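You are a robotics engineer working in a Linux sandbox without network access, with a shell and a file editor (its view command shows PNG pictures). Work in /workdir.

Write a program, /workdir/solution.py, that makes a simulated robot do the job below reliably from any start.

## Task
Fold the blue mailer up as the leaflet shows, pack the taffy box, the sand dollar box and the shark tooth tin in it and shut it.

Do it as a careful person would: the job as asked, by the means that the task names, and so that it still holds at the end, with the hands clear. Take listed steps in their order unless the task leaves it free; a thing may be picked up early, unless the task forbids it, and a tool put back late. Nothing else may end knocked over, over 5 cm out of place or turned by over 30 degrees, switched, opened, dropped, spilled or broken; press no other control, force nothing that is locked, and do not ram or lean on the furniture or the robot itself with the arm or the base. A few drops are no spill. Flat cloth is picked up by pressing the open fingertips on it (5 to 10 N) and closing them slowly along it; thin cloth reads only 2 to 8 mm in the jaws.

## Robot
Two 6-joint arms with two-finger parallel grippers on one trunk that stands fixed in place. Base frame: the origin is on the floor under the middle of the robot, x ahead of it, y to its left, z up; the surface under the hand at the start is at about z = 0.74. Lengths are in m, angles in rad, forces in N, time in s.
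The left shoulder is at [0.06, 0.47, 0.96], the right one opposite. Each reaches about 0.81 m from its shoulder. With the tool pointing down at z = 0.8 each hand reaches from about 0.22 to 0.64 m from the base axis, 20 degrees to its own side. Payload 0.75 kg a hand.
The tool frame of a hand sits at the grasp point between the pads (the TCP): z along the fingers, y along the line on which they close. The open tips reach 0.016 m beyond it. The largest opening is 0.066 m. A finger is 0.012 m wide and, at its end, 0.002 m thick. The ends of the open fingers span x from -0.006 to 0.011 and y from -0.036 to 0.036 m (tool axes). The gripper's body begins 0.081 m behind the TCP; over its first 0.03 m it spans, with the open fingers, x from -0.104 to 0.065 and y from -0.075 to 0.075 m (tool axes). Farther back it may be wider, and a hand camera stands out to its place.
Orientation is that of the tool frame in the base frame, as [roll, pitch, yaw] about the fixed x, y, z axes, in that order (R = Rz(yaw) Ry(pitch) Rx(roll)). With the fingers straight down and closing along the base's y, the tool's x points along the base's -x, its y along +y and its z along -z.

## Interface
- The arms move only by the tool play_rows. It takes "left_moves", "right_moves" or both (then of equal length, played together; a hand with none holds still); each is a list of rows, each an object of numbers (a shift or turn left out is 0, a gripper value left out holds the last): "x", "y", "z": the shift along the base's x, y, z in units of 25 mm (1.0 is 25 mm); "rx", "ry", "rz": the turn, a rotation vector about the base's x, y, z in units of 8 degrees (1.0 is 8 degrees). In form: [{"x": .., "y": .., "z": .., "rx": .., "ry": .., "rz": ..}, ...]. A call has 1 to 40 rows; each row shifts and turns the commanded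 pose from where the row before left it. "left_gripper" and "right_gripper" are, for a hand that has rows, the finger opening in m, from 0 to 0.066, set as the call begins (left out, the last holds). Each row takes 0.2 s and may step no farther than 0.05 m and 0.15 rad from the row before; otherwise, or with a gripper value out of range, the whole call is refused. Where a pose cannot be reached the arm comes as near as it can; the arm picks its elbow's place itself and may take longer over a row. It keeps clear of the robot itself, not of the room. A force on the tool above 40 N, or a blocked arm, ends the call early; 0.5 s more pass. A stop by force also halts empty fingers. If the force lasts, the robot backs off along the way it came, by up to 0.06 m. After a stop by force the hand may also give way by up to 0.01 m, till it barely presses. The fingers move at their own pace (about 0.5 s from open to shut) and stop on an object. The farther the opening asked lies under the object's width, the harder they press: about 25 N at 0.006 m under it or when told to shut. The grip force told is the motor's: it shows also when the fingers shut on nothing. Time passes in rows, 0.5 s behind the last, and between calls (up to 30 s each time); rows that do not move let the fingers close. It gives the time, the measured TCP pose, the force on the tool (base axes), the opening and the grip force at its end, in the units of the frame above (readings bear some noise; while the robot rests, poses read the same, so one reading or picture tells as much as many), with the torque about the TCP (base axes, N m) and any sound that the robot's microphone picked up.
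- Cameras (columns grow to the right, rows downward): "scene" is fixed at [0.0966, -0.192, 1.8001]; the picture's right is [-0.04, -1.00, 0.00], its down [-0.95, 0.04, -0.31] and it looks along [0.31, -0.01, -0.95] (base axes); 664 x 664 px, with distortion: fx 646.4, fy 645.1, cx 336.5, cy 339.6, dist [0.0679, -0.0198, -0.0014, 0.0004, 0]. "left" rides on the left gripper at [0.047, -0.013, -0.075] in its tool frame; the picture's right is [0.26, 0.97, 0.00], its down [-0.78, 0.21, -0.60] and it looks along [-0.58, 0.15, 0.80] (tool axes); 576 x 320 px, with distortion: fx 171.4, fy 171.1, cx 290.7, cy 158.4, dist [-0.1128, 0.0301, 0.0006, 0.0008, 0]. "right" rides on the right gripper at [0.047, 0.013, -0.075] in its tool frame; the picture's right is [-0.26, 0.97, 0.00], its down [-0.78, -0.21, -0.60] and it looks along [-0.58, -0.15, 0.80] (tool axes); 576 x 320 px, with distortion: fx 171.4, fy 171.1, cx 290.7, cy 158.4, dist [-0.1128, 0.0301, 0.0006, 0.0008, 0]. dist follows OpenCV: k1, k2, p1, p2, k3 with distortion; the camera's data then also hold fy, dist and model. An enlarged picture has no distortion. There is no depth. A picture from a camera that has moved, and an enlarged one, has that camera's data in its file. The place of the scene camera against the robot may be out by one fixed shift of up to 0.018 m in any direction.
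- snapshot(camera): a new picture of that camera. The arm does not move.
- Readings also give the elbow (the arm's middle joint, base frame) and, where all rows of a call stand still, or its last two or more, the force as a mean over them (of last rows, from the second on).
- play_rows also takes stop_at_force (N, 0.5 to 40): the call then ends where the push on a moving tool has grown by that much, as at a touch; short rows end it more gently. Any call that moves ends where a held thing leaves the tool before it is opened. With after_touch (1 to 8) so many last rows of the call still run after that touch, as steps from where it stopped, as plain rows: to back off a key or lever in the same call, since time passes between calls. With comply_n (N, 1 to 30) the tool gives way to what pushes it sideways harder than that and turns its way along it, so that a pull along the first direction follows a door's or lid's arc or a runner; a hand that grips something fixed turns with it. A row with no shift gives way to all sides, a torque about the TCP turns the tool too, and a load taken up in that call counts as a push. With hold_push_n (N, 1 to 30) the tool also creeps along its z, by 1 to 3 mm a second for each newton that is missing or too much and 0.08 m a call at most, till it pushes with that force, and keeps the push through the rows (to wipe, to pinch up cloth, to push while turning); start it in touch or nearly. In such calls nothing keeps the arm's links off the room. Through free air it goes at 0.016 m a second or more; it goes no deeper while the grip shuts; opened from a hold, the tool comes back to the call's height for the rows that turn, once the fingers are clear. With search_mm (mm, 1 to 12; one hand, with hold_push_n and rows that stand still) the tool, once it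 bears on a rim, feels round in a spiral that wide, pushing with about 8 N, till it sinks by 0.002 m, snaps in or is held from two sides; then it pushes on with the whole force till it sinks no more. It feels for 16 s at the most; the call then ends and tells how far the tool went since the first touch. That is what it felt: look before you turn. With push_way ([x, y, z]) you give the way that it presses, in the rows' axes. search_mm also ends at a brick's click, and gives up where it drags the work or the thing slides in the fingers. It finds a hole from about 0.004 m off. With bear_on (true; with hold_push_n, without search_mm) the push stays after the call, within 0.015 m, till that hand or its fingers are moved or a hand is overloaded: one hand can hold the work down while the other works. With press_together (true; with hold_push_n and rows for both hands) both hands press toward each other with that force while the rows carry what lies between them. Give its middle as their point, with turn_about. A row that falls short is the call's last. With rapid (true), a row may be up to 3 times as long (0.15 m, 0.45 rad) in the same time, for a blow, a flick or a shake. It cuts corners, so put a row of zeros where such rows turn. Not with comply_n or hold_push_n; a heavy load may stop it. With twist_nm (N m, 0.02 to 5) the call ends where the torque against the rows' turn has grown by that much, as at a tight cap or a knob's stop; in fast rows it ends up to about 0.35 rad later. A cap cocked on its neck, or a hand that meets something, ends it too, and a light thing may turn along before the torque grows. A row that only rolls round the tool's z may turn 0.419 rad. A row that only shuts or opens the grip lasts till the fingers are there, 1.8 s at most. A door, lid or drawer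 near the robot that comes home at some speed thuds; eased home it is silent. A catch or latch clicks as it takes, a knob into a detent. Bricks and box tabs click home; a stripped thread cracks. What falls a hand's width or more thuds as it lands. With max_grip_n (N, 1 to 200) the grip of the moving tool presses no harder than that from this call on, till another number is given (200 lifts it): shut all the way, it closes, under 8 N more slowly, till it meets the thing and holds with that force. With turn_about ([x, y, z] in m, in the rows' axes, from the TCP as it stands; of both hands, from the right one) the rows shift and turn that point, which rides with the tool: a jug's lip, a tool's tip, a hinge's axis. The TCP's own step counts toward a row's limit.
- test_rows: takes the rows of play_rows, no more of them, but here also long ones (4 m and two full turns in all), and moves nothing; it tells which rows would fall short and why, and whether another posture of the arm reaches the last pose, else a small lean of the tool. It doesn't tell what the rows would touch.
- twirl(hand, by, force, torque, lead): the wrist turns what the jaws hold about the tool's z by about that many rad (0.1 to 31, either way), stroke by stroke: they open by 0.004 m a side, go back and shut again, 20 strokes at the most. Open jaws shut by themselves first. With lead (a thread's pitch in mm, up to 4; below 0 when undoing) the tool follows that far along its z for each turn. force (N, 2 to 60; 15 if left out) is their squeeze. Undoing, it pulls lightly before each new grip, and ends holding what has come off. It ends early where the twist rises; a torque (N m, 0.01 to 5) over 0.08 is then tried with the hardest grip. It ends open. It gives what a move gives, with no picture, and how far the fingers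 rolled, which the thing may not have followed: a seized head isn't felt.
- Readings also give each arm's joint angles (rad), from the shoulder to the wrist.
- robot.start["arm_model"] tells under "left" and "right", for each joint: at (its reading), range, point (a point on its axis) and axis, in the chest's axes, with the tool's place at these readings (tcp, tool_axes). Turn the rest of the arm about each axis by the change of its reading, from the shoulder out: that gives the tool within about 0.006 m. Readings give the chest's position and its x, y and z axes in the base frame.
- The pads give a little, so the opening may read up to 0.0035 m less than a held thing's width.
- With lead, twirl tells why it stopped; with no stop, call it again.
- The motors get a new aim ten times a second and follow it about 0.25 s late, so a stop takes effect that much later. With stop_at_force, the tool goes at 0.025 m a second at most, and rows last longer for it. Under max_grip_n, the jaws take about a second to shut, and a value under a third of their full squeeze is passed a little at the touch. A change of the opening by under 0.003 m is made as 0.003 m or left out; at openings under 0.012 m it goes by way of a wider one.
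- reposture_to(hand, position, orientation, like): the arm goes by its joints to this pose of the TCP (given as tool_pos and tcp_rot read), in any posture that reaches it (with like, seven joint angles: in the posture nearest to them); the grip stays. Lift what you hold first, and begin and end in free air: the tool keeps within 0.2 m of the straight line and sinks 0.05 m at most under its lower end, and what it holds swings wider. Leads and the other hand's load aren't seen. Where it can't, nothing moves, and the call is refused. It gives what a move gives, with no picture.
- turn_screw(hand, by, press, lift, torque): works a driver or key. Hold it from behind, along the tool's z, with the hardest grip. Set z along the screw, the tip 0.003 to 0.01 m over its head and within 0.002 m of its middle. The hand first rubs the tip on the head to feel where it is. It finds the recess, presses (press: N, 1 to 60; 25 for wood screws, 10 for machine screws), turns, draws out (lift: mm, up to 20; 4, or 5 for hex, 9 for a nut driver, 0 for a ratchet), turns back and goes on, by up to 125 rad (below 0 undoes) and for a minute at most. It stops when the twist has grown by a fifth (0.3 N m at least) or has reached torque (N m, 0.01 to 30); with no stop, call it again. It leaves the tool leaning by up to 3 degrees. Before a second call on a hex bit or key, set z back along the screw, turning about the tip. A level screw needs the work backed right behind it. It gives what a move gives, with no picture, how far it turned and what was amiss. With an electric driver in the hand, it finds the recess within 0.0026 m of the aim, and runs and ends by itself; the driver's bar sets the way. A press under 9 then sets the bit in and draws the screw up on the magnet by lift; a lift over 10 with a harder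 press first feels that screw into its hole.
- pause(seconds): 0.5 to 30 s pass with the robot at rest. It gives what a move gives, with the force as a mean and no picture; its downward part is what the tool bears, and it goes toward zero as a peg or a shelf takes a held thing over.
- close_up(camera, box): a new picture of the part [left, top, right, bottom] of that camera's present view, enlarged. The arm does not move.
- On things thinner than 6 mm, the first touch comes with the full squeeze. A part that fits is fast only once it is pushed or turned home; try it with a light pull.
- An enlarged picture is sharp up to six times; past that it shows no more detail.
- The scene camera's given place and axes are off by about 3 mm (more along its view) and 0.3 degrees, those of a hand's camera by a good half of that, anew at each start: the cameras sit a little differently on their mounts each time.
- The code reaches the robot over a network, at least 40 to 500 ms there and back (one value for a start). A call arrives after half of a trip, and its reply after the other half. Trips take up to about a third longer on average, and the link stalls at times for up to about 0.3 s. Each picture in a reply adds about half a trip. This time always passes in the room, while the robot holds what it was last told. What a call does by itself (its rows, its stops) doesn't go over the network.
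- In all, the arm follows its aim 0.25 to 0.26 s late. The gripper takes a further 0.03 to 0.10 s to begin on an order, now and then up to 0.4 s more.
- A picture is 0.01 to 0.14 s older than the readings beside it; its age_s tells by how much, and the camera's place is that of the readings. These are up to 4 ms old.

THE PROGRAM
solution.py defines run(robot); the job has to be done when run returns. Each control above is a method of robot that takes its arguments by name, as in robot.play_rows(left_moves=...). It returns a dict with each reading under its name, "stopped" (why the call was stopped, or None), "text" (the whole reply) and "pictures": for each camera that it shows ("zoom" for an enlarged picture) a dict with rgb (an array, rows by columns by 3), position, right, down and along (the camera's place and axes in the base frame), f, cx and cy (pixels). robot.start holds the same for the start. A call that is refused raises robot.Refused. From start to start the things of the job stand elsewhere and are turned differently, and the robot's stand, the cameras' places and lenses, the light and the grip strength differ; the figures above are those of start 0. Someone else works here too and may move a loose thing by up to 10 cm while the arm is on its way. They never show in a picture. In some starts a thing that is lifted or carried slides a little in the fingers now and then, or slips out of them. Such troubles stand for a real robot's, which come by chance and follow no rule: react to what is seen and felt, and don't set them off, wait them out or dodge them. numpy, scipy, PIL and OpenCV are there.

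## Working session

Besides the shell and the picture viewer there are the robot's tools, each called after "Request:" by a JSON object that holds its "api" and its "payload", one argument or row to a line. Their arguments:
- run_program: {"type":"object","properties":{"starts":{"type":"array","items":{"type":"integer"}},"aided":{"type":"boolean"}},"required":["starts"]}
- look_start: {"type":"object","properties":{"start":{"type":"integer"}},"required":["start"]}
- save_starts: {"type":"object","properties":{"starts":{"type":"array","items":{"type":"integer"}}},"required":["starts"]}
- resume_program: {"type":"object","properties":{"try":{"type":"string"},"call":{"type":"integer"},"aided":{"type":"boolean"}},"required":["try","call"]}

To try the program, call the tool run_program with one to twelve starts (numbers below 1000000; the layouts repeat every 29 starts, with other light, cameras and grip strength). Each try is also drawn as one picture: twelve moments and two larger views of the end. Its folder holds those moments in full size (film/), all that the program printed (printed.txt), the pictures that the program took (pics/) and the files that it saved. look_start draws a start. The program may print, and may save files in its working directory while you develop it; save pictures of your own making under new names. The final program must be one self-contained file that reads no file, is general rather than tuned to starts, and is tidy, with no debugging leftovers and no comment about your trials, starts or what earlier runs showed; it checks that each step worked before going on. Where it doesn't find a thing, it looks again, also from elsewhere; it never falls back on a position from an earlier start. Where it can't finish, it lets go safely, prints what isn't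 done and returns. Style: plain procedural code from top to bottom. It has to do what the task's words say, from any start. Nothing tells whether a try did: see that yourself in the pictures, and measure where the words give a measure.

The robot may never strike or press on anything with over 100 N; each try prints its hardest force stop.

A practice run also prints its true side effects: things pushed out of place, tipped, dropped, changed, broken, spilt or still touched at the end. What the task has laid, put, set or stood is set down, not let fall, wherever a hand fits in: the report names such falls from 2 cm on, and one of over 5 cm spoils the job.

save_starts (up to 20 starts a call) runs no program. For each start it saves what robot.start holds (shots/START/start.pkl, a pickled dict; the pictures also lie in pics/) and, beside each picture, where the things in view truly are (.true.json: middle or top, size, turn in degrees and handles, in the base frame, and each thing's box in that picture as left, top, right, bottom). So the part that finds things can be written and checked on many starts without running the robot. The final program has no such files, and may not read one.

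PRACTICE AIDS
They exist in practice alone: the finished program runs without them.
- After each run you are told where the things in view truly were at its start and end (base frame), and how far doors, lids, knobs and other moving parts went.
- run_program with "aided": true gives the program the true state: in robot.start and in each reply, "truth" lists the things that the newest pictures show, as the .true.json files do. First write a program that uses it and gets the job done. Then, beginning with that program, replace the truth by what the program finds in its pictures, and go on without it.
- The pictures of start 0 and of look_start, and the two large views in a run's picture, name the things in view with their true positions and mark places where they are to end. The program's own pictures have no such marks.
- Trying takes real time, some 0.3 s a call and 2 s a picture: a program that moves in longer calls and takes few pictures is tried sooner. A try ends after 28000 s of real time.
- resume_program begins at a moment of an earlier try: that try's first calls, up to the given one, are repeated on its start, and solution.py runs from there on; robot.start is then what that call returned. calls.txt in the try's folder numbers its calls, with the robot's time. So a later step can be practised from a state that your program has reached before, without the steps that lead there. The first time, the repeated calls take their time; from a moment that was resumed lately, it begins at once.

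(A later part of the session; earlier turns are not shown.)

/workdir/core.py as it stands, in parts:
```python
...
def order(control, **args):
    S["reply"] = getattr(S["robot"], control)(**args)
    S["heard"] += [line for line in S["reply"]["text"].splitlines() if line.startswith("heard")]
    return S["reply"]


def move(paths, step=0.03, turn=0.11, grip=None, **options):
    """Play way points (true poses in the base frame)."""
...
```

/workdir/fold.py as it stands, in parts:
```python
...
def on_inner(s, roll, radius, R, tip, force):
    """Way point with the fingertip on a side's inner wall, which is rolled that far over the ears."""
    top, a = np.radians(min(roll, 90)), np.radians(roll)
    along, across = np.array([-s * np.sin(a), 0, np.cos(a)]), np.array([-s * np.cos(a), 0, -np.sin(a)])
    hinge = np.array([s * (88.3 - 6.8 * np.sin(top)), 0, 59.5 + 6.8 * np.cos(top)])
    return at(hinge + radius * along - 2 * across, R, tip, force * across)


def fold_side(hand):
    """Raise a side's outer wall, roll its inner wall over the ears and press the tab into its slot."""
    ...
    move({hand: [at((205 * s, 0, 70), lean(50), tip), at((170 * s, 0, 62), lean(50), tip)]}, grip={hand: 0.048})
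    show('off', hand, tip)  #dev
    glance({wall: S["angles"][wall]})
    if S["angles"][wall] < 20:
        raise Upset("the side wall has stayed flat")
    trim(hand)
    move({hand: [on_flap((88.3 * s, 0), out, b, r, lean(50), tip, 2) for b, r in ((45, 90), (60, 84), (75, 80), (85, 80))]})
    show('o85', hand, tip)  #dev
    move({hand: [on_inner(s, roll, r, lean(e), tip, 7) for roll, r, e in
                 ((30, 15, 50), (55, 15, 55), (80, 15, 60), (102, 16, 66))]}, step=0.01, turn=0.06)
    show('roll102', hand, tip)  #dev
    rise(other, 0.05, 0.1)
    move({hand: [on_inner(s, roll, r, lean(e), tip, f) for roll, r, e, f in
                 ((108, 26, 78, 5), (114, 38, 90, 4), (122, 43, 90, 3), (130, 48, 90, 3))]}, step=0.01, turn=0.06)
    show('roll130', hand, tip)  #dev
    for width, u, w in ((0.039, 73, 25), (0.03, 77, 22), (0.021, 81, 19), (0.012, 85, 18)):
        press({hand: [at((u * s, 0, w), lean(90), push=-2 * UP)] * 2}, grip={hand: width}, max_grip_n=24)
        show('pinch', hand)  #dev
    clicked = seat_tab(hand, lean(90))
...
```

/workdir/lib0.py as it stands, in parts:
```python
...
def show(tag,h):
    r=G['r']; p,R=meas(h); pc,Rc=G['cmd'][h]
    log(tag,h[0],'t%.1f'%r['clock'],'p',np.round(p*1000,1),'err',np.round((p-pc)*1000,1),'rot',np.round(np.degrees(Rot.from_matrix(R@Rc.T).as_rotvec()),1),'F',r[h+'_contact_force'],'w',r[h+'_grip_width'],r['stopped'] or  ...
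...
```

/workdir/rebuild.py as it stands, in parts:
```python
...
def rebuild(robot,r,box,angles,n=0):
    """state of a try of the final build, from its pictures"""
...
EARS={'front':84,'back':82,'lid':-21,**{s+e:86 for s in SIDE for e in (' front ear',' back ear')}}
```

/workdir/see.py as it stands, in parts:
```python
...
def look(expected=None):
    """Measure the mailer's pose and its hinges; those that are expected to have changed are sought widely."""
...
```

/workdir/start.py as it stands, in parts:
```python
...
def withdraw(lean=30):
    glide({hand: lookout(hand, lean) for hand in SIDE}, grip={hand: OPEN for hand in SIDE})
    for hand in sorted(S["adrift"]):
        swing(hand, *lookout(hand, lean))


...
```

```bash
cd /workdir
cat > t38.py <<'E'
import glob,re
for f in sorted(glob.glob('runs/0[5-9]*/log.txt')):
    A={}; out=[]; step=''
    for l in open(f):
        if l.startswith('STEP'): step=l
        if 'LOOK' in l:
            continue
        for k,v in re.findall(r'(\w+)=(-?\d+)',l): A[k]=int(v)
        t=l.split()[0] if l.split() else ''
        if t=='held' and 'front' in step: out.append('Fmax%s'%A.get('F'))
        if t=='held' and 'back' in step: out.append('Bmax%s'%A.get('B'))
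        if t=='hold' and 'ears' in step: out.append('(%s %s)'%(A.get('F'),A.get('B')))
        if t=='hold' and 'side' in step: out.append('| F%s B%s'%(A.get('F'),A.get('B')))
        if t=='roll102': s=l.split()[1]; out.append('T%s'%A.get(s+'T'))
    if any(o.startswith('T') and o!='TNone' for o in out): print(f[5:-8].replace('_start',' '),' '.join(out))
E
python3 t38.py
```

```text
053 0 Fmax150 Bmax153 (72 86) (89 88) | F89 B88 T89 | F89 B88 T100
053 219 Fmax147 Bmax150 (70 81) (87 86) | F88 B86 T96 | F88 B86 T99
053 9 Fmax145 Bmax151 (69 86) (86 86) | F86 B87 T96 | F86 B87 T98
054 15 Fmax148 Bmax150 (70 82) (88 85) | F88 B86 T95 | F88 B89 T100
054 27 Fmax147 Bmax150 (70 84) (87 86) | F87 B86 T89 | F87 B88 T98
054 28 Fmax148 Bmax150 (70 85) (88 86) | F88 B86 T94 | F88 B86 T99
055 10 Fmax147 Bmax147 (70 83) (87 84) | F88 B84 T86 | F88 B88 T96
055 12 Fmax148 Bmax144 (71 83) (88 84) | F88 B84 T89 | F88 B88 T94
055 15 Fmax148 Bmax150 (71 85) (88 86) | F88 B86 T93 | F88 B86 T100
055 18 Fmax148 Bmax150 (70 85) (88 86) | F88 B86 T97 | F88 B86 T78 | F88 B86 T99
055 2 Fmax147 Bmax149 (70 85) (88 86) | F88 B86 T96 | F88 B86 T93
055 21 Fmax149 Bmax146 (71 83) (89 84) | F89 B85 T86 | F89 B88 T99
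055 24 Fmax151 Bmax150 (72 82) (90 86) | F90 B86 T98 | F90 B86 T98
055 3 Fmax149 Bmax147 (71 80) (89 84) | F89 B84 T91 | F89 B88 T100
055 5 Fmax150 Bmax150 (71 85) (89 86) | F89 B86 T97 | F89 B86 T98
058 1016 FmaxNone Fmax148 Bmax152 (70 84) (88 88) | F88 B88 T92 | F88 B88 T98
058 1019 Fmax147 Bmax147 (70 81) (87 84) | F87 B85 T90 | F87 B88 T99
058 1021 Fmax149 Bmax147 (71 82) (88 86) | F89 B86 T97 | F89 B88 T98
058 1022 Fmax150 Bmax150 (71 85) (89 86) | F89 B86 T96 | F89 B86 T95
058 1023 Fmax146 Bmax147 (70 83) (87 84) | F87 B84 T94 | F87 B88 T99
058 1026 Fmax147 Bmax144 (70 83) (87 84) | F88 B84 T92 | F88 B87 T98
058 1028 Fmax148 Bmax143 (70 79) (88 83) | F88 B83 T86 | F88 B88 T99 | F88 B88 T93 | F88 B88 T93 | F88 B88 T93 | F88 B88 T93
058 1029 Fmax147 Bmax146 (70 84) (88 85) | F88 B86 T90 | F88 B88 T98
058 1031 Fmax148 Bmax149 (70 82) (88 86) | F88 B86 T91 | F88 B86 T96
058 1034 Fmax148 Bmax147 (71 84) (88 85) | F88 B86 T98 | F88 B88 T90
058 1040 Fmax147 Bmax151 (70 86) (88 87) | F88 B87 T96 | F88 B87 T99
066 3002 Fmax148 Bmax147 (70 83) (88 84) | F88 B84 T91 | F88 B88 T100
066 3005 Fmax147 Bmax149 (70 84) (87 85) | F88 B86 T90 | F88 B87 T98
066 3008 Fmax150 Bmax150 (71 85) (89 86) | F89 B86 T97 | F89 B86 T98
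072 3008 (None None) (89 86) | F89 B81 T77 | F89 B88 T98
073 3008 (71 None) (89 86) | F89 B86 T98 | F89 B86 T98
076 3023 Fmax147 Bmax149 (70 81) (88 86) | F88 B86 T94 | F88 B86 T98
076 3024 Fmax147 Bmax145 (70 84) (87 84) | F87 B85 T93 | F87 B88 T98
077 3023 T89
081 3024 T62
```

```bash
cd /workdir && cat > t39.py <<'E'
import glob,re
for f in sorted(glob.glob('runs/0[5-9]*/log.txt')):
    A={}; out=[]; step=''
    for l in open(f):
        if l.startswith('STEP'): step=l
        if 'LOOK' in l: continue
        for k,v in re.findall(r'(\w+)=(-?\d+)',l): A[k]=int(v)
        t=l.split()[0] if l.split() else ''
        if 'back wall' in step and t in ('over','held'):
            m=re.search(r'tip \[([^\]]*)\] d \[([^\]]*)\] F \[([^\]]*)\] w\d+ box\((\S+) (\S+) y(\S+)\) (t\d+)?',l)
            if m and 'B' in A: out.append('%s (%s) d(%s) F(%s) bv%s %s B%d E%d'%(l.split()[1],*[' '.join(x.split()[1:]) for x in m.groups()[:3]],m[5],m[7] or '',A['B'],A.get('lBE',0)))
    if out: print(f[5:-8].replace('_start',' '),' | '.join(out))
E
python3 t39.py | sort -t'B' -k3 
```

```text
058 1028 l (10 34) d(-2 -1) F(10 18) bv-8  B138 E-5 | l (6 30) d(-2 -2) F(7 16) bv-8  B143 E-24
055 12 l (10 35) d(-2 -1) F(11 16) bv-8  B139 E-7 | l (6 30) d(-3 -1) F(7 17) bv-8  B144 E-28
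058 1026 l (9 35) d(-3 -1) F(13 18) bv-5  B140 E-8 | l (6 30) d(-3 -1) F(6 16) bv-6  B144 E-28
076 3024 l (13 35) d(1 -1) F(15 17) bv-3  B139 E-6 | l (9 29) d(0 -2) F(8 18) bv-3  B145 E-29
058 1032 l (11 35) d(-1 0) F(15 18) bv-4  B140 E-9 | l (7 30) d(-2 -1) F(9 16) bv-4  B145 E-30 | l (11 32) d(-1 -4) F(15 17) bv-2  B145 E-24 | l (6 25) d(-2 -6) F(9 15) bv-2  B154 E-56 | l (10 29) d(-2 -6) F(13 13) bv-1  B149 E-39 | l (7 24) d(-2 -8) F(8 13) bv-1  B155 E-64 | l (11 29) d(-1 -7) F(11 11) bv-0  B149 E-40 | l (8 23) d(-1 -9) F(9 13) bv-0  B156 E-66 | l (10 28) d(-2 -7) F(12 13) bv-0  B150 E-43 | l (7 23) d(-1 -9) F(9 12) bv-0  B157 E-67
055 21 l (11 35) d(-1 0) F(12 16) bv-4  B139 E-7 | l (6 30) d(-2 -1) F(7 16) bv-4  B146 E-29
058 1029 l (12 35) d(0 -1) F(13 17) bv-3  B140 E-9 | l (7 29) d(-1 -3) F(8 16) bv-4  B146 E-35
058 1019 l (12 34) d(0 -2) F(15 18) bv-5  B139 E-6 | l (7 29) d(-1 -2) F(10 16) bv-5  B147 E-28
058 1023 l (10 35) d(-2 -1) F(11 16) bv-6  B139 E-7 | l (6 30) d(-3 -2) F(7 17) bv-6  B147 E-28
066 3002 l (11 34) d(-1 -1) F(12 16) bv-5  B139 E-8 | l (7 29) d(-2 -2) F(7 17) bv-5  B147 E-28
055 10 l (10 34) d(-2 -1) F(14 17) bv-8  B139 E-6 | l (5 29) d(-3 -3) F(9 17) bv-8  B147 E-29
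055 3 l (12 34) d(0 -1) F(14 17) bv-6  B138 E-5 | l (7 29) d(-1 -3) F(12 18) bv-7  B147 E-29
058 1034 l (11 35) d(-1 -1) F(12 18) bv-4  B140 E-10 | l (7 29) d(-2 -2) F(7 18) bv-4  B147 E-34
058 1021 l (11 33) d(-1 -2) F(14 18) bv-3  B141 E-12 | l (7 28) d(-2 -3) F(7 16) bv-3  B147 E-36
055 2 l (11 35) d(-1 0) F(15 17) bv-5  B140 E-8 | l (6 29) d(-2 -2) F(8 16) bv-5  B149 E-36
066 3005 l (12 35) d(0 -1) F(15 18) bv-2  B140 E-9 | l (7 29) d(-1 -2) F(8 16) bv-2  B149 E-37
058 1031 l (12 34) d(0 -1) F(16 17) bv-1  B141 E-10 | l (8 28) d(-1 -3) F(9 15) bv-1  B149 E-38
076 3023 l (11 35) d(-2 -1) F(15 17) bv-4  B140 E-9 | l (6 28) d(-3 -3) F(9 15) bv-5  B149 E-38
054 15 l (9 34) d(0 2) F(18 23) bv-0  B144 E-17 | l (7 30) d(-2 -2) F(6 16) bv-0  B150 E-39
055 15 l (12 35) d(0 -1) F(14 18) bv-2  B141 E-10 | l (7 29) d(-1 -2) F(6 17) bv-2  B150 E-39
058 1022 l (13 33) d(1 -2) F(14 17) bv-4  B140 E-10 | l (8 27) d(-1 -4) F(8 16) bv-4  B150 E-39
066 3008 l (11 34) d(-1 -1) F(14 18) bv-3  B141 E-11 | l (7 28) d(-2 -3) F(8 16) bv-3  B150 E-39
055 18 l (11 35) d(-1 0) F(15 18) bv-2  B141 E-10 | l (7 29) d(-2 -2) F(8 16) bv-2  B150 E-40
055 5 l (13 35) d(1 0) F(16 18) bv-1  B141 E-10 | l (8 29) d(0 -2) F(8 16) bv-1  B150 E-40
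054 27 l (11 33) d(2 1) F(19 24) bv-1  B144 E-17 | l (8 28) d(-1 -4) F(8 16) bv-1  B150 E-41
053 219 l (10 30) d(0 -2) F(18 23) bv-0  B146 E-22 | l (7 27) d(-2 -5) F(8 16) bv-1  B150 E-42
054 28 r (11 31) d(2 -1) F(20 24) bv-0  B144 E-18 | r (9 27) d(-1 -5) F(9 16) bv-0  B150 E-42
055 24 l (11 33) d(-1 -3) F(16 19) bv-3  B142 E-13 | l (7 27) d(-2 -4) F(8 16) bv-3  B150 E-42
058 1040 l (11 34) d(-1 -1) F(13 17) bv-2  B142 E-12 | l (7 27) d(-2 -4) F(7 15) bv-2  B151 E-44
053 9 l (11 32) d(2 0) F(21 25) bv-0  B144 E-18 | l (8 27) d(-1 -5) F(8 15) bv-1  B151 E-45
058 1016 l (11 33) d(-1 -2) F(13 18) bv-2  B142 E-13 | l (6 26) d(-2 -5) F(8 15) bv-2  B152 E-48
053 0 l (10 32) d(1 1) F(18 25) bv1  B146 E-21 | l (7 27) d(-3 -5) F(4 15) bv1  B153 E-52
```

```bash
cd /workdir && for f in runs/05[58]*/log.txt runs/066*/log.txt runs/076*/log.txt; do echo "${f:5:13} $(sed -n '/STEP folding the back/,/CKPT/p' $f | grep -E '^ +(leant|holder|upright)' | head -3 | sed -E 's/ +/ /g; s/ w[0-9]+//; s/tip \[[^]]*\] //; s/ [A-Za-z]+=[-0-9]+//g' | tr '\n' '|')"; done; sed -n '/STEP folding the back/,/CKPT/p' runs/058_start1028/log.txt | sed 's/  */ /g'
```

```text
055_start10/l  leant r d [-1 -1 0] F [-5 -8 29] box(1 -1 y-1)| holder r d [ 1 -3 1] F [-2 -4 3] box(4 -8 y0) | upright r d [ 1 -2 0] F [-7 -9 14] box(3 -8 y0)|
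055_start12/l  leant r d [ 0 -2 1] F [-1 0 26] box(-1 -3 y-1)| holder r d [ 3 -2 1] F [ 0 -1 4] box(1 -8 y-1) | upright r d [ 3 -2 0] F [-6 -9 15] box(1 -8 y-0)|
055_start15/l  leant r d [ 0 -2 1] F [ 0 -2 26] box(0 -1 y-0)| holder r d [ 0 -2 1] F [-7 -7 8] box(1 -2 y0) | upright r d [ 1 -2 0] F [-7 -9 14] box(1 -2 y0)|
055_start18/l  leant r d [ 0 -2 0] F [-4 -4 26] box(-0 0 y1)| holder r d [ 2 -3 1] F [-3 -5 7] box(1 -2 y1) | upright r d [ 2 -3 0] F [-7 -9 15] box(2 -1 y1)|
055_start2/lo  leant r d [-2 -2 0] F [-3 -3 26] box(0 -1 y-0)| holder r d [-1 -4 0] F [-4 -3 6] box(2 -5 y-0) | upright r d [ 0 -3 0] F [-8 -9 15] box(2 -4 y0)|
055_start21/l  leant r d [-1 -3 1] F [-3 -5 28] box(1 -2 y0)| holder r d [ 0 -4 1] F [-3 -3 6] box(3 -4 y1) | upright r d [ 1 -3 0] F [-10 -10 17] box(2 -4 y1)|
055_start24/l  leant r d [-1 -2 0] F [-2 -2 26] box(-0 -4 y-1)| holder r d [ 2 -1 0] F [-2 -2 8] box(3 -3 y0) | upright r d [2 0 0] F [-7 -9 17] box(3 -4 y1)|
055_start25/l 
055_start3/lo  leant r d [ 0 -3 0] F [-2 -4 26] box(-1 -5 y1)| holder r d [ 2 -4 1] F [-3 -2 6] box(1 -6 y0) | upright r d [ 2 -3 1] F [-6 -8 14] box(1 -7 y1)|
055_start5/lo  leant r d [ 0 -4 1] F [-4 -4 28] box(-0 -2 y-0)| holder r d [-1 -2 1] F [-5 -5 9] box(-1 -1 y-0) | upright r d [ 1 -1 1] F [-9 -9 18] box(-0 -0 y-0)|
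058_start1016  leant r d [ 0 -3 1] F [-2 -4 25] box(-0 -1 y0)| holder r d [ 1 -3 1] F [-3 -4 7] box(1 -2 y1) | upright r d [ 2 -2 1] F [-4 -7 13] box(2 -3 y0)|
058_start1019  leant r d [-1 -2 1] F [ 2 0 25] box(-2 -2 y-0)| holder r d [ 1 -4 1] F [1 0 4] box(-0 -5 y-0) | upright r d [ 1 -3 1] F [-7 -9 14] box(0 -6 y-0)|
058_start1021  leant r d [ 0 -2 0] F [-2 -4 28] box(0 -1 y0)| leant r d [-1 -2 0] F [-2 -3 26] box(1 -0 y0)| holder r d [ 1 -3 1] F [-5 -5 7] box(3 -3 y1) |
058_start1022  leant r d [ 0 -3 1] F [-2 -4 27] box(-0 -3 y-0)| holder r d [ 2 -3 1] F [ 1 -1 5] box(1 -4 y0) | upright r d [ 3 -2 1] F [ -8 -10 14] box(1 -5 y0)|
058_start1023  leant r d [ 0 -2 1] F [ 2 2 22] box(0 -1 y-0)| holder r d [ 2 -3 1] F [-1 -2 6] box(2 -6 y1) | upright r d [ 3 -3 0] F [ -6 -10 14] box(2 -6 y0)|
058_start1026  leant r d [ 0 -3 1] F [-2 -3 27] box(-0 -2 y0)| holder r d [ 2 -4 1] F [ 2 -1 6] box(2 -5 y1) | upright r d [ 3 -3 1] F [-3 -5 12] box(2 -6 y1)|
058_start1028  leant r d [-2 -3 0] F [ 0 0 24] box(-0 -2 y0)| holder r d [ 1 -5 1] F [-4 -3 5] box(2 -8 y1) | upright r d [ 1 -4 0] F [ -9 -11 14] box(2 -8 y1)|
058_start1029  leant r d [-1 -1 1] F [-2 -2 27] box(-2 -2 y-0)| holder r d [ 1 -1 1] F [ 0 -1 5] box(-0 -3 y-1) | upright r d [ 2 -2 0] F [ -8 -10 14] box(-0 -4 y-0)|
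058_start1031  leant r d [-1 -2 0] F [-4 -5 27] box(1 1 y-0)| holder r d [ 0 -3 0] F [-6 -5 9] box(1 -1 y0) | upright r d [ 0 -1 0] F [ -8 -10 14] box(2 -1 y0)|
058_start1032  leant r d [-1 -3 1] F [-3 -4 27] box(1 -2 y0)| holder r d [ 0 -3 1] F [-1 -2 6] box(2 -4 y1) | upright r d [ 0 -2 1] F [-6 -9 15] box(2 -3 y1)|
058_start1034  leant r d [-2 -1 0] F [-3 -2 26] box(1 -1 y0)| holder r d [ 0 -2 1] F [-3 -3 8] box(1 -4 y0) | upright r d [ 0 -1 0] F [-8 -9 16] box(2 -3 y0)|
058_start1040  leant r d [-1 -2 1] F [-1 -3 27] box(0 -1 y-0)| holder r d [ 0 -2 1] F [-2 -3 7] box(1 -2 y0) | upright r d [ 1 -1 1] F [-6 -8 14] box(1 -2 y-0)|
066_start3002  leant r d [-1 -3 0] F [ 0 0 23] box(-0 -2 y-0)| holder r d [ 0 -3 1] F [-3 -4 5] box(2 -5 y-0) | upright r d [ 0 -3 0] F [ -6 -10 15] box(1 -5 y1)|
066_start3005  leant r d [-2 0 0] F [ 1 -1 21] box(-0 1 y1)| holder r d [ 0 -2 0] F [-5 -6 7] box(1 -2 y1) | upright r d [ 0 -1 -1] F [ -9 -10 14] box(2 -2 y1)|
066_start3008  leant r d [ 0 -3 1] F [-2 -6 26] box(0 -2 y0)| holder r d [ 0 -3 1] F [-4 -5 7] box(1 -3 y1) | upright r d [ 1 -1 1] F [-6 -9 14] box(1 -3 y0)|
076_start3023  leant r d [-1 -2 0] F [ 0 -2 24] box(-1 -2 y-0)| holder r d [ 0 -2 0] F [1 1 4] box(1 -4 y0) | upright r d [ 1 -2 0] F [-6 -8 12] box(1 -5 y-0)|
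076_start3024  leant r d [0 0 1] F [ 1 1 22] box(-0 -1 y-0)| holder r d [ 1 -1 1] F [1 1 5] box(1 -3 y-0) | upright r d [ 1 -1 0] F [-6 -7 15] box(1 -3 y-0)|
STEP folding the back wall
 to turn 1 [-2. -2. 0.]
 LOOK 16 err(0.7 0.5 y0.2) moved 0 mis 0.00361 1.38e+03 lFE=0(+14) rFE=-1(+13)
 hold r tip [ -2 -15 3] d [-2 0 0] F [ 9 11 20] w0 box(1 0 y0) 
 leant r tip [ -2 -18 3] d [-2 -3 0] F [ 0 0 24] w0 box(-0 -2 y0) F=52 lFE=-7 rFE=-7
 LOOK 17 err(0.4 0.2 y0.2) moved 3 mis 0.000605 1.22e+03 
 edge l tip [ 2 260 1] d [2 0 1] F [-10 13 8] w66 box(1 0 y0) 
 pried l tip [ 2 235 94] d [ 2 -1 0] F [ 1 6 -6] w66 box(1 0 y0) B=10 Lid=21 Tuck=7
 let go l tip [ 1 274 24] d [ 1 0 -1] F [-1 -1 4] w66 box(1 0 y0) B=-0 Lid=5 Tuck=0
 under l tip [ 0 246 3] d [ 0 -2 0] F [-7 2 6] w36 box(1 0 y0) 
 up l tip [ -1 92 172] d [-1 1 -6] F [-10 10 -2] w36 box(1 0 y0) B=62 Lid=21
 off l tip [ 1 222 162] d [ 1 1 -2] F [10 -4 -4] w36 box(1 -0 y0) B=27 Lid=8
 LOOK 18 err(1.2 0.3 y0.1) moved 0 mis 0.00756 1.1e+03 B=27(+1) Lid=7(-0)
 up l tip [ 3 47 59] d [ 3 -4 5] F [-6 8 7] w0 box(1 0 y0) B=96
 over l tip [-4 10 34] d [-4 -2 -1] F [-6 10 18] w0 box(2 -8 y1) B=138 F=55 Lid=-34 lBE=-5 rBE=-5
 holder r tip [ 1 -20 4] d [ 1 -5 1] F [-4 -3 5] w0 box(2 -8 y1) 
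 more l tip [-4 7 31] d [-4 -2 0] F [-8 14 21] w0 box(2 -8 y1) B=143 Lid=-43 lBE=-17 rBE=-17
 held l tip [-4 6 30] d [-4 -2 -2] F [-2 7 16] w0 box(2 -8 y1) Lid=-46 lBE=-24 rBE=-24
 upright r tip [ 1 -19 3] d [ 1 -4 0] F [ -9 -11 14] w0 box(2 -8 y1) B=82 F=70 Lid=-23 lBE=-10 lFE=-11 rBE=-10 rFE=-11
 LOOK 19 err(1.5 0.2 y-0.3) moved 8 mis 0.0756 940 0.0756 940 B=82(-1) Lid=-22(+1) F=71(+1) lBE=-10(+0) rBE=-10(+1)
CKPT folding the back wall 246 t=334
```

```bash
cd /workdir
sed -n '/STEP folding the right side/,/CKPT/p' runs/055_start18/log.txt | sed 's/  */ /g' | grep -E "STEP|UPSET|NOT|off|o85|roll|click|LOOK" | cut -c1-140; sed -n '/STEP folding the left side/,/CKPT/p' runs/072_start3008/log.txt | sed 's/  */ /g' | grep -E "roll|pinch|click|eased" | cut -c1-140
```

```text
STEP folding the right side
 LOOK 36 err(-1.8 -0.2 y0.9) moved 0 mis 0.017 1.07e+03 
 LOOK 37 err(-1.4 -1.2 y0.8) moved 3 mis 0.101 627 0.101 627 rFE=81(-6) rBE=78(-9)
 off r tip [170 0 62] d [0 0 0] F [ 3 -6 4] w48 box(-3 -1 y1) rI=16 rO=40 rT=4
 LOOK 38 err(-1.6 -0.8 y0.7) moved 1 mis 0.0719 673 0.0719 673 rO=39(-0) rI=20(+4) rFE=76(-12) rBE=75(-11)
 o85 r tip [95 -1 82] d [-2 -1 1] F [ 6 -8 4] w48 box(-2 -1 y1) rO=83
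 roll102 r tip [69 -4 50] d [ 4 -4 -8] F [ 4 -4 6] w48 box(-2 -1 y1) rBE=90 rI=32 rO=90 rT=99
 roll130 r tip [48 2 28] d [ 4 2 -2] F [ 6 -5 5] w48 box(-1 -1 y1) rI=37
 TEXT 482 heard: click
 off r tip [ 80 4 108] d [-5 4 8] F [-1 1 -6] w39 box(-9 5 y1) Lid=-24
 LOOK 39 err(-1.7 -0.9 y1.0) moved 9 mis 0.0191 961 rO=84(-6)
 roll102 l tip [-67 -3 53] d [-2 -3 -5] F [-4 -4 8] w48 box(-0 -0 y0) lBE=90 lI=53 lO=90 lT=77
 roll130 l tip [-45 0 28] d [-1 0 -2] F [-2 -2 5] w48 box(-0 -0 y0) lI=48 lT=88
 pinch l tip [-72 -1 23] d [ 1 -1 -2] F [7 5 0] w38 box(-1 -1 y0) lI=56
 pinch l tip [-76 -3 20] d [ 1 -3 -2] F [11 8 0] w30 box(-1 -3 y-1) lI=65
 pinch l tip [-78 -3 20] d [0 0 0] F [-1 -1 1] w21 box(1 -2 y-1) lI=78
 pinch l tip [-81 -2 20] d [ 4 -2 2] F [5 2 6] w14 box(2 -2 y-1) lI=101 lT=72
 TEXT 391 heard: click
 eased l tip [-82 -2 17] d [ 3 -2 1] F [ 3 3 21] w9 box(3 -1 y-1) B=88 lI=97 lT=84
 eased l tip [-84 1 19] d [1 1 3] F [ 4 4 23] w8 box(1 2 y0) 
```

```bash
cd /workdir && cp fold.py old/fold_3.py && cp act.py old/act_3.py && cp core.py old/core_3.py && cp start.py old/start_3.py && cp main.py old/main_3.py && grep -n "def fold_side\|def fold_back\|def seat_tab" *.py && python3 - <<'E'
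import re
s=open('fold.py').read()
old='''    move({hand: [on_inner(s, roll, r, lean(e), tip, 7) for roll, r, e in
                 ((30, 15, 50), (55, 15, 55), (80, 15, 60), (102, 16, 66))]}, step=0.01, turn=0.06)
'''
assert old in s
s=s.replace(old,'''    for part in ROLL:
        move({hand: [on_inner(s, roll, r, lean(e), tip, f) for roll, r, e, f in part]}, step=0.01, turn=0.06)
        show('roll', hand, tip)  #dev
''')
open('fold.py','w').write(s)
E
cat > e37.py <<'E'
def variant():
    n=int(open('/workdir/var.txt').read()); open('/workdir/var.txt','w').write(str(n+1)); return n
VARS=[
 [((30,15,50,7),(55,15,55,7)),((80,15,60,7),),((102,16,66,7),)],
 [((30,13,50,8),(55,11,55,11)),((80,10,60,13),),((97,10,66,13),),((102,16,66,7),)],
 [((30,15,50,7),(55,15,55,7)),((80,12,60,9),),((90,7,66,14),),((92,6,66,20),),((102,16,66,7),)],
]
def run(robot):
    global ROLL
    n=variant(); ROLL=VARS[n]; log('VAR',n)
    rebuild(robot,'075_start3024',(.386,0,-90),EARS,320)
    withdraw(); look(dict(EARS))
    order('play_rows',left_moves=[{'z':.06}])
    try: log(fold_side('left'))
    except Upset as e: log('UPSET',e)
E
cat > X <<'E'
#!/bin/bash
# X n: the rolling part of the last n runs
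cd /workdir; for d in $(ls -d runs/* | tail -$1); do echo $d; grep -E "${2:-VAR|roll|click|eased|off l tip .-8|UPSET|True|False}" $d/log.txt | sed -E 's/ +/ /g; s/ w[0-9]+//' | cut -c1-140; grep -A12 Traceback $d/printed.txt | tail -4; done
E
chmod +x X; echo 0 > var.txt; ./B rebuild.py e37.py
```

```text
fold.py:114:def fold_back():
fold.py:293:def fold_side(hand):
fold.py:338:def seat_tab(hand, R):
solution.py:1112:def fold_back():
solution.py:1273:def fold_side(hand):
solution.py:1312:def seat_tab(hand, R):
```

Request:
{"api": "resume_program", "payload": {
  "try": "075_start3024",
  "call": 320,
  "aided": true
}}

```text
start 3024: the program ran to its end; ended at 598 s after 89 calls; force stops 0; side effects: none; picture: runs/082_start3024/film.png
truly, at the start (base frame, m): blue mailer middle [0.331, -0.031, 0.741], turned -69.0 degrees; taffy box middle [0.614, 0.269, 0.748], turned -145.0 degrees; blue mailer inside top [0.335, -0.029, 0.743], turned -69.0 degrees; sand dollar box middle [0.57, -0.139, 0.748], turned 23.0 degrees; shark tooth tin middle [0.486, -0.273, 0.748], turned -151.0 degrees; blue mailer right inner wall middle [0.396, -0.2, 0.741], turned to -0.0 degrees (shut 90.0, open 0.0); blue mailer right wall top middle [0.384, -0.171, 0.741], turned to -0.0 degrees (shut 90.0, open 0.0); blue mailer right outer wall middle [0.373, -0.141, 0.741], turned to -0.0 degrees (shut 90.0, open 0.0); blue mailer right front ear middle [0.295, -0.159, 0.741], turned to -0.0 degrees (shut 90.0, open 0.0); blue mailer right back ear middle [0.443, -0.103, 0.741], turned to 0.0 degrees (shut 90.0, open 0.0); blue mailer left back ear middle [0.367, 0.098, 0.741], turned to 0.0 degrees (shut 90.0, open 0.0); blue mailer front wall middle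 [0.256, -0.059, 0.741], turned to 0.0 degrees (shut 90.0, open 0.0); blue mailer left outer wall middle [0.29, 0.079, 0.741], turned to -0.0 degrees (shut 90.0, open 0.0); blue mailer left wall top middle [0.278, 0.109, 0.741], turned to -0.0 degrees (shut 90.0, open 0.0); blue mailer left inner wall middle [0.267, 0.139, 0.741], turned to -0.0 degrees (shut 90.0, open 0.0); blue mailer left lid wing middle [0.446, 0.117, 0.741], turned to 0.0 degrees (shut 90.0, open 0.0)
truly, at the end (base frame, m): blue mailer middle [0.371, -0.007, 0.741], turned -85.0 degrees; taffy box middle [0.368, 0.454, 0.748], turned 0.0 degrees; blue mailer inside top [0.375, -0.007, 0.743], turned -85.0 degrees; sand dollar box middle [0.364, -0.436, 0.748], turned 180.0 degrees; blue mailer left lid wing middle [0.455, 0.099, 0.84], turned to 1.3 degrees (shut 90.0, open 0.0); blue mailer right lid wing middle [0.472, -0.096, 0.84], turned to 1.3 degrees (shut 90.0, open 0.0); blue mailer left wall top middle [0.36, 0.117, 0.79], turned to 43.4 degrees (shut 90.0, open 0.0); blue mailer left inner wall middle [0.363, 0.09, 0.803], turned to 66.1 degrees (shut 90.0, open 0.0); blue mailer tuck flap middle [0.505, 0.005, 0.902], turned to 1.1 degrees (shut 90.0, open 0.0); blue mailer right inner wall middle [0.387, -0.187, 0.742], turned to 0.0 degrees (shut 90.0, open 0.0); blue mailer right back ear middle [0.415, -0.091, 0.773], turned to 83.8 degrees (shut 90.0, open 0.0); blue mailer left back ear middle [0.399, 0.083, 0.773], turned to 83.4 degrees (shut 90.0, open 0.0); blue mailer right front ear middle [0.348, -0.095, 0.77], turned to 88.4 degrees (shut 90.0, open 0.0); blue mailer left outer wall middle [0.362, 0.099, 0.764], turned to 51.5 degrees (shut 90.0, open 0.0); blue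 mailer right wall top middle [0.385, -0.156, 0.742], turned to 0.0 degrees (shut 90.0, open 0.0); blue mailer lid middle [0.464, 0.001, 0.839], turned to -20.5 degrees (shut 90.0, open 0.0)
truly, parts that move: blue mailer right inner wall turns from 90 (shut) to 0 (open) degrees: -0 at the start, -0 to -0 on the way, 0 at the end; blue mailer right wall top turns from 90 (shut) to 0 (open) degrees: -0 at the start, -0 to -0 on the way, 0 at the end; blue mailer right outer wall turns from 90 (shut) to 0 (open) degrees: -0 at the start, -0 to 0.6 on the way, 0.6 at the end; blue mailer right front ear turns from 90 (shut) to 0 (open) degrees: -0 at the start, -0 to 89 on the way, 88.4 at the end; blue mailer right back ear turns from 90 (shut) to 0 (open) degrees: 0 at the start, 0 to 84.3 on the way, 83.8 at the end; blue mailer left back ear turns from 90 (shut) to 0 (open) degrees: 0 at the start, 0 to 90.3 on the way, 83.4 at the end; blue mailer front wall turns from 90 (shut) to 0 (open) degrees: 0 at the start, 0 to 86.6 on the way, 86.3 at the end; blue mailer left outer wall turns from 90 (shut) to 0 (open) degrees: -0 at the start, -0 to 90.5 on the way, 51.5 at the end
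```

Request:
{"api": "resume_program", "payload": {
  "try": "075_start3024",
  "call": 320,
  "aided": true
}}

```text
start 3024: the program ran to its end; ended at 602 s after 90 calls; force stops 0; side effects: none; picture: runs/083_start3024/film.png
truly, at the start (base frame, m): blue mailer middle [0.331, -0.031, 0.741], turned -69.0 degrees; taffy box middle [0.614, 0.269, 0.748], turned -145.0 degrees; blue mailer inside top [0.335, -0.029, 0.743], turned -69.0 degrees; sand dollar box middle [0.57, -0.139, 0.748], turned 23.0 degrees; shark tooth tin middle [0.486, -0.273, 0.748], turned -151.0 degrees; blue mailer right inner wall middle [0.396, -0.2, 0.741], turned to -0.0 degrees (shut 90.0, open 0.0); blue mailer right wall top middle [0.384, -0.171, 0.741], turned to -0.0 degrees (shut 90.0, open 0.0); blue mailer right outer wall middle [0.373, -0.141, 0.741], turned to -0.0 degrees (shut 90.0, open 0.0); blue mailer right front ear middle [0.295, -0.159, 0.741], turned to -0.0 degrees (shut 90.0, open 0.0); blue mailer right back ear middle [0.443, -0.103, 0.741], turned to 0.0 degrees (shut 90.0, open 0.0); blue mailer left back ear middle [0.367, 0.098, 0.741], turned to 0.0 degrees (shut 90.0, open 0.0); blue mailer front wall middle [0.256, -0.059, 0.741], turned to 0.0 degrees (shut 90.0, open 0.0); blue mailer left outer wall middle [0.29, 0.079, 0.741], turned to -0.0 degrees (shut 90.0, open 0.0); blue mailer left wall top middle [0.278, 0.109, 0.741], turned to -0.0 degrees (shut 90.0, open 0.0); blue mailer left inner wall middle [0.267, 0.139, 0.741], turned to -0.0 degrees (shut 90.0, open 0.0); blue mailer left lid wing middle [0.446, 0.117, 0.741], turned to 0.0 degrees (shut 90.0, open 0.0)
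truly, at the end (base frame, m): blue mailer middle [0.366, -0.006, 0.741], turned -86.0 degrees; taffy box middle [0.368, 0.454, 0.748], turned 0.0 degrees; blue mailer inside top [0.37, -0.005, 0.743], turned -86.0 degrees; sand dollar box middle [0.364, -0.436, 0.748], turned 180.0 degrees; blue mailer left lid wing middle [0.451, 0.099, 0.84], turned to 1.2 degrees (shut 90.0, open 0.0); blue mailer right lid wing middle [0.465, -0.097, 0.84], turned to 1.3 degrees (shut 90.0, open 0.0); blue mailer left wall top middle [0.357, 0.118, 0.79], turned to 42.7 degrees (shut 90.0, open 0.0); blue mailer left inner wall middle [0.359, 0.091, 0.803], turned to 66.6 degrees (shut 90.0, open 0.0); blue mailer tuck flap middle [0.5, 0.004, 0.902], turned to 1.1 degrees (shut 90.0, open 0.0); blue mailer right inner wall middle [0.379, -0.186, 0.743], turned to 0.3 degrees (shut 90.0, open 0.0); blue mailer right back ear middle [0.408, -0.09, 0.774], turned to 83.8 degrees (shut 90.0, open 0.0); blue mailer left back ear middle [0.396, 0.084, 0.774], turned to 83.4 degrees (shut 90.0, open 0.0); blue mailer left outer wall middle [0.358, 0.101, 0.764], turned to 51.5 degrees (shut 90.0, open 0.0); blue mailer right wall top middle [0.376, -0.155, 0.742], turned to 0.3 degrees (shut 90.0, open 0.0); blue mailer right front ear middle [0.341, -0.093, 0.77], turned to 88.4 degrees (shut 90.0, open 0.0); blue mailer lid middle [0.459, 0.001, 0.839], turned to -20.5 degrees (shut 90.0, open 0.0)
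truly, parts that move: blue mailer right inner wall turns from 90 (shut) to 0 (open) degrees: -0 at the start, -0 to 0.3 on the way, 0.3 at the end; blue mailer right wall top turns from 90 (shut) to 0 (open) degrees: -0 at the start, -0 to 0.3 on the way, 0.3 at the end; blue mailer right outer wall turns from 90 (shut) to 0 (open) degrees: -0 at the start, -0 to 0.6 on the way, 0.6 at the end; blue mailer right front ear turns from 90 (shut) to 0 (open) degrees: -0 at the start, -0 to 89 on the way, 88.4 at the end; blue mailer right back ear turns from 90 (shut) to 0 (open) degrees: 0 at the start, 0 to 84.3 on the way, 83.8 at the end; blue mailer left back ear turns from 90 (shut) to 0 (open) degrees: 0 at the start, 0 to 89.9 on the way, 83.4 at the end; blue mailer front wall turns from 90 (shut) to 0 (open) degrees: 0 at the start, 0 to 86.6 on the way, 86.3 at the end; blue mailer left outer wall turns from 90 (shut) to 0 (open) degrees: -0 at the start, -0 to 90 on the way, 51.5 at the end
```

Request:
{"api": "resume_program", "payload": {
  "try": "075_start3024",
  "call": 320,
  "aided": true
}}

```text
start 3024: the program ran to its end; ended at 608 s after 89 calls; force stops 0; side effects: none; picture: runs/084_start3024/film.png
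truly, at the start (base frame, m): blue mailer middle [0.331, -0.031, 0.741], turned -69.0 degrees; taffy box middle [0.614, 0.269, 0.748], turned -145.0 degrees; blue mailer inside top [0.335, -0.029, 0.743], turned -69.0 degrees; sand dollar box middle [0.57, -0.139, 0.748], turned 23.0 degrees; shark tooth tin middle [0.486, -0.273, 0.748], turned -151.0 degrees; blue mailer right inner wall middle [0.396, -0.2, 0.741], turned to -0.0 degrees (shut 90.0, open 0.0); blue mailer right wall top middle [0.384, -0.171, 0.741], turned to -0.0 degrees (shut 90.0, open 0.0); blue mailer right outer wall middle [0.373, -0.141, 0.741], turned to -0.0 degrees (shut 90.0, open 0.0); blue mailer right front ear middle [0.295, -0.159, 0.741], turned to -0.0 degrees (shut 90.0, open 0.0); blue mailer right back ear middle [0.443, -0.103, 0.741], turned to 0.0 degrees (shut 90.0, open 0.0); blue mailer left back ear middle [0.367, 0.098, 0.741], turned to 0.0 degrees (shut 90.0, open 0.0); blue mailer front wall middle [0.256, -0.059, 0.741], turned to 0.0 degrees (shut 90.0, open 0.0); blue mailer left outer wall middle [0.29, 0.079, 0.741], turned to -0.0 degrees (shut 90.0, open 0.0); blue mailer left wall top middle [0.278, 0.109, 0.741], turned to -0.0 degrees (shut 90.0, open 0.0); blue mailer left inner wall middle [0.267, 0.139, 0.741], turned to -0.0 degrees (shut 90.0, open 0.0); blue mailer left lid wing middle [0.446, 0.117, 0.741], turned to 0.0 degrees (shut 90.0, open 0.0)
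truly, at the end (base frame, m): blue mailer middle [0.398, -0.007, 0.786], turned -83.0 degrees; taffy box middle [0.368, 0.454, 0.748], turned 0.0 degrees; sand dollar box middle [0.364, -0.436, 0.748], turned 180.0 degrees; shark tooth tin middle [0.56, -0.347, 0.748], turned -130.0 degrees; blue mailer right front ear middle [0.418, -0.091, 0.828], turned to 88.4 degrees (shut 90.0, open 0.0); blue mailer right inner wall middle [0.422, -0.187, 0.788], turned to 0.2 degrees (shut 90.0, open 0.0); blue mailer left wall top middle [0.425, 0.122, 0.81], turned to 38.1 degrees (shut 90.0, open 0.0); blue mailer left front ear middle [0.397, 0.079, 0.827], turned to 88.1 degrees (shut 90.0, open 0.0); blue mailer right wall top middle [0.418, -0.156, 0.787], turned to 0.3 degrees (shut 90.0, open 0.0); blue mailer left inner wall middle [0.44, 0.098, 0.817], turned to 68.8 degrees (shut 90.0, open 0.0); blue mailer right outer wall middle [0.413, -0.124, 0.787], turned to 1.0 degrees (shut 90.0, open 0.0); blue mailer left outer wall middle [0.405, 0.101, 0.797], turned to 51.1 degrees (shut 90.0, open 0.0); blue mailer front wall middle [0.396, -0.007, 0.847], turned to 85.3 degrees (shut 90.0, open 0.0); blue mailer left back ear middle [0.435, 0.086, 0.769], turned to 83.3 degrees (shut 90.0, open 0.0); blue mailer right back ear middle [0.456, -0.088, 0.77], turned to 83.8 degrees (shut 90.0, open 0.0); blue mailer left lid wing middle [0.518, 0.106, 0.751], turned to 1.2 degrees (shut 90.0, open 0.0)
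truly, parts that move: blue mailer right inner wall turns from 90 (shut) to 0 (open) degrees: -0 at the start, -0 to 0.2 on the way, 0.2 at the end; blue mailer right wall top turns from 90 (shut) to 0 (open) degrees: -0 at the start, -0 to 0.3 on the way, 0.3 at the end; blue mailer right outer wall turns from 90 (shut) to 0 (open) degrees: -0 at the start, -0 to 1 on the way, 1 at the end; blue mailer right front ear turns from 90 (shut) to 0 (open) degrees: -0 at the start, -0 to 89 on the way, 88.4 at the end; blue mailer right back ear turns from 90 (shut) to 0 (open) degrees: 0 at the start, 0 to 84.3 on the way, 83.8 at the end; blue mailer left back ear turns from 90 (shut) to 0 (open) degrees: 0 at the start, 0 to 90.3 on the way, 83.3 at the end; blue mailer front wall turns from 90 (shut) to 0 (open) degrees: 0 at the start, 0 to 86.6 on the way, 85.3 at the end; blue mailer left outer wall turns from 90 (shut) to 0 (open) degrees: -0 at the start, -0 to 90.5 on the way, 51.1 at the end
```

```bash
cd /workdir && ./X 3
```

```text
runs/082_start3024
VAR 0
 roll l tip [-69 -3 73] d [ 3 -3 -1] F [-5 -4 5] box(4 -2 y0) lBE=90 lI=36 lO=90 lT=34
 roll l tip [-66 -3 64] d [ 1 -3 -2] F [-5 -5 7] box(4 -2 y0) lT=61
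 roll l tip [-68 -3 55] d [-3 -3 -3] F [-3 -4 7] box(4 -2 y0) lI=55 lT=74
 roll102 l tip [-68 -3 55] d [-3 -3 -3] F [-3 -4 7] box(4 -2 y0) 
 roll130 l tip [-47 1 29] d [-4 1 -1] F [-7 -4 4] box(3 -2 y0) lI=60 lO=88 lT=78
 eased l tip [-84 -2 17] d [ 1 -2 1] F [ 3 1 25] box(4 -3 y0) 
 eased l tip [-83 1 19] d [2 1 3] F [ 4 4 24] box(5 1 y0) lT=73
 eased l tip [-85 3 19] d [0 3 3] F [ 3 3 25] box(3 3 y0) lT=73
 eased l tip [-83 0 19] d [2 0 3] F [ 6 3 24] box(5 2 y0) lI=109 lT=72
 eased l tip [-84 3 19] d [1 3 3] F [ 7 6 26] box(4 6 y0) lI=108 lT=72
 off l tip [-84 2 102] d [1 2 2] F [ 2 1 -7] box(5 -7 y5) t19 B=76 lBE=84 lI=66 lO=52 lT=44
False
runs/083_start3024
VAR 1
 roll l tip [-70 -5 69] d [ 4 -5 -2] F [-3 -1 5] box(4 -2 y0) lI=35 lO=90 lT=43
 roll l tip [-73 -5 58] d [-1 -5 -6] F [-2 1 9] box(4 -2 y0) lI=46 lO=86 lT=75
 roll l tip [-73 -5 57] d [-2 -5 -3] F [5 3 2] box(4 -2 y0) lI=53
 roll l tip [-69 -3 58] d [-4 -3 -1] F [-5 -7 5] box(4 -2 y0) lI=45
 roll102 l tip [-69 -3 58] d [-4 -3 -1] F [-5 -7 5] box(4 -2 y0) 
 roll130 l tip [-47 1 29] d [-3 1 -1] F [-5 -5 4] box(3 -2 y0) lI=61
 eased l tip [-83 -2 19] d [ 2 -2 3] F [ 2 2 25] box(5 -4 y-1) 
 eased l tip [-83 2 21] d [2 2 5] F [ 4 3 25] box(5 -0 y-1) lI=107
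 eased l tip [-85 0 19] d [0 0 3] F [-2 -1 23] box(3 -0 y0) 
 eased l tip [-85 2 20] d [0 2 4] F [ 1 1 26] box(3 3 y0) 
 eased l tip [-82 3 22] d [3 3 6] F [ 7 4 26] box(5 4 y-1) lT=71
 off l tip [-86 1 101] d [-1 1 1] F [ 2 1 -5] box(3 -13 y4) t22 B=76 lBE=84 lI=67 lO=52 lT=43
False
runs/084_start3024
VAR 2
 roll l tip [-69 -3 72] d [ 2 -3 -1] F [-4 -3 6] box(4 -3 y0) lBE=90 lI=36 lO=90 lT=34
 roll l tip [-71 -4 60] d [-1 -4 -5] F [0 2 7] box(4 -3 y0) lO=85 lT=76
 roll l tip [-74 -6 60] d [ 0 -6 -1] F [9 8 3] box(4 -3 y0) lI=40
 roll l tip [-78 -8 53] d [-2 -8 -9] F [12 9 10] box(4 -3 y0) lI=93 lO=88 lT=64
 roll l tip [-70 -7 50] d [-4 -7 -8] F [-5 -4 4] box(4 -3 y0) lI=75
 roll102 l tip [-70 -7 50] d [-4 -7 -8] F [-5 -4 4] box(4 -3 y0) 
 roll130 l tip [-48 1 29] d [-4 1 -1] F [-5 -3 5] box(1 -2 y-1) lI=78 lT=59
 eased l tip [-86 -2 17] d [-1 -2 1] F [ 4 1 23] box(2 -1 y0) 
 eased l tip [-86 -2 16] d [-1 -2 0] F [ 0 -1 21] box(2 0 y0) 
 eased l tip [-87 -1 17] d [-2 -1 1] F [ 0 0 21] box(1 1 y0) 
 eased l tip [-87 -1 17] d [-2 -1 1] F [-1 0 23] box(1 2 y0) 
 eased l tip [-86 1 19] d [-1 1 3] F [ 3 2 24] box(1 4 y0) 
 off l tip [-87 0 101] d [-2 0 1] F [ 1 1 -6] box(9 -7 y7) t26 B=76 lBE=84 lI=71 lO=53 lT=39
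False
```

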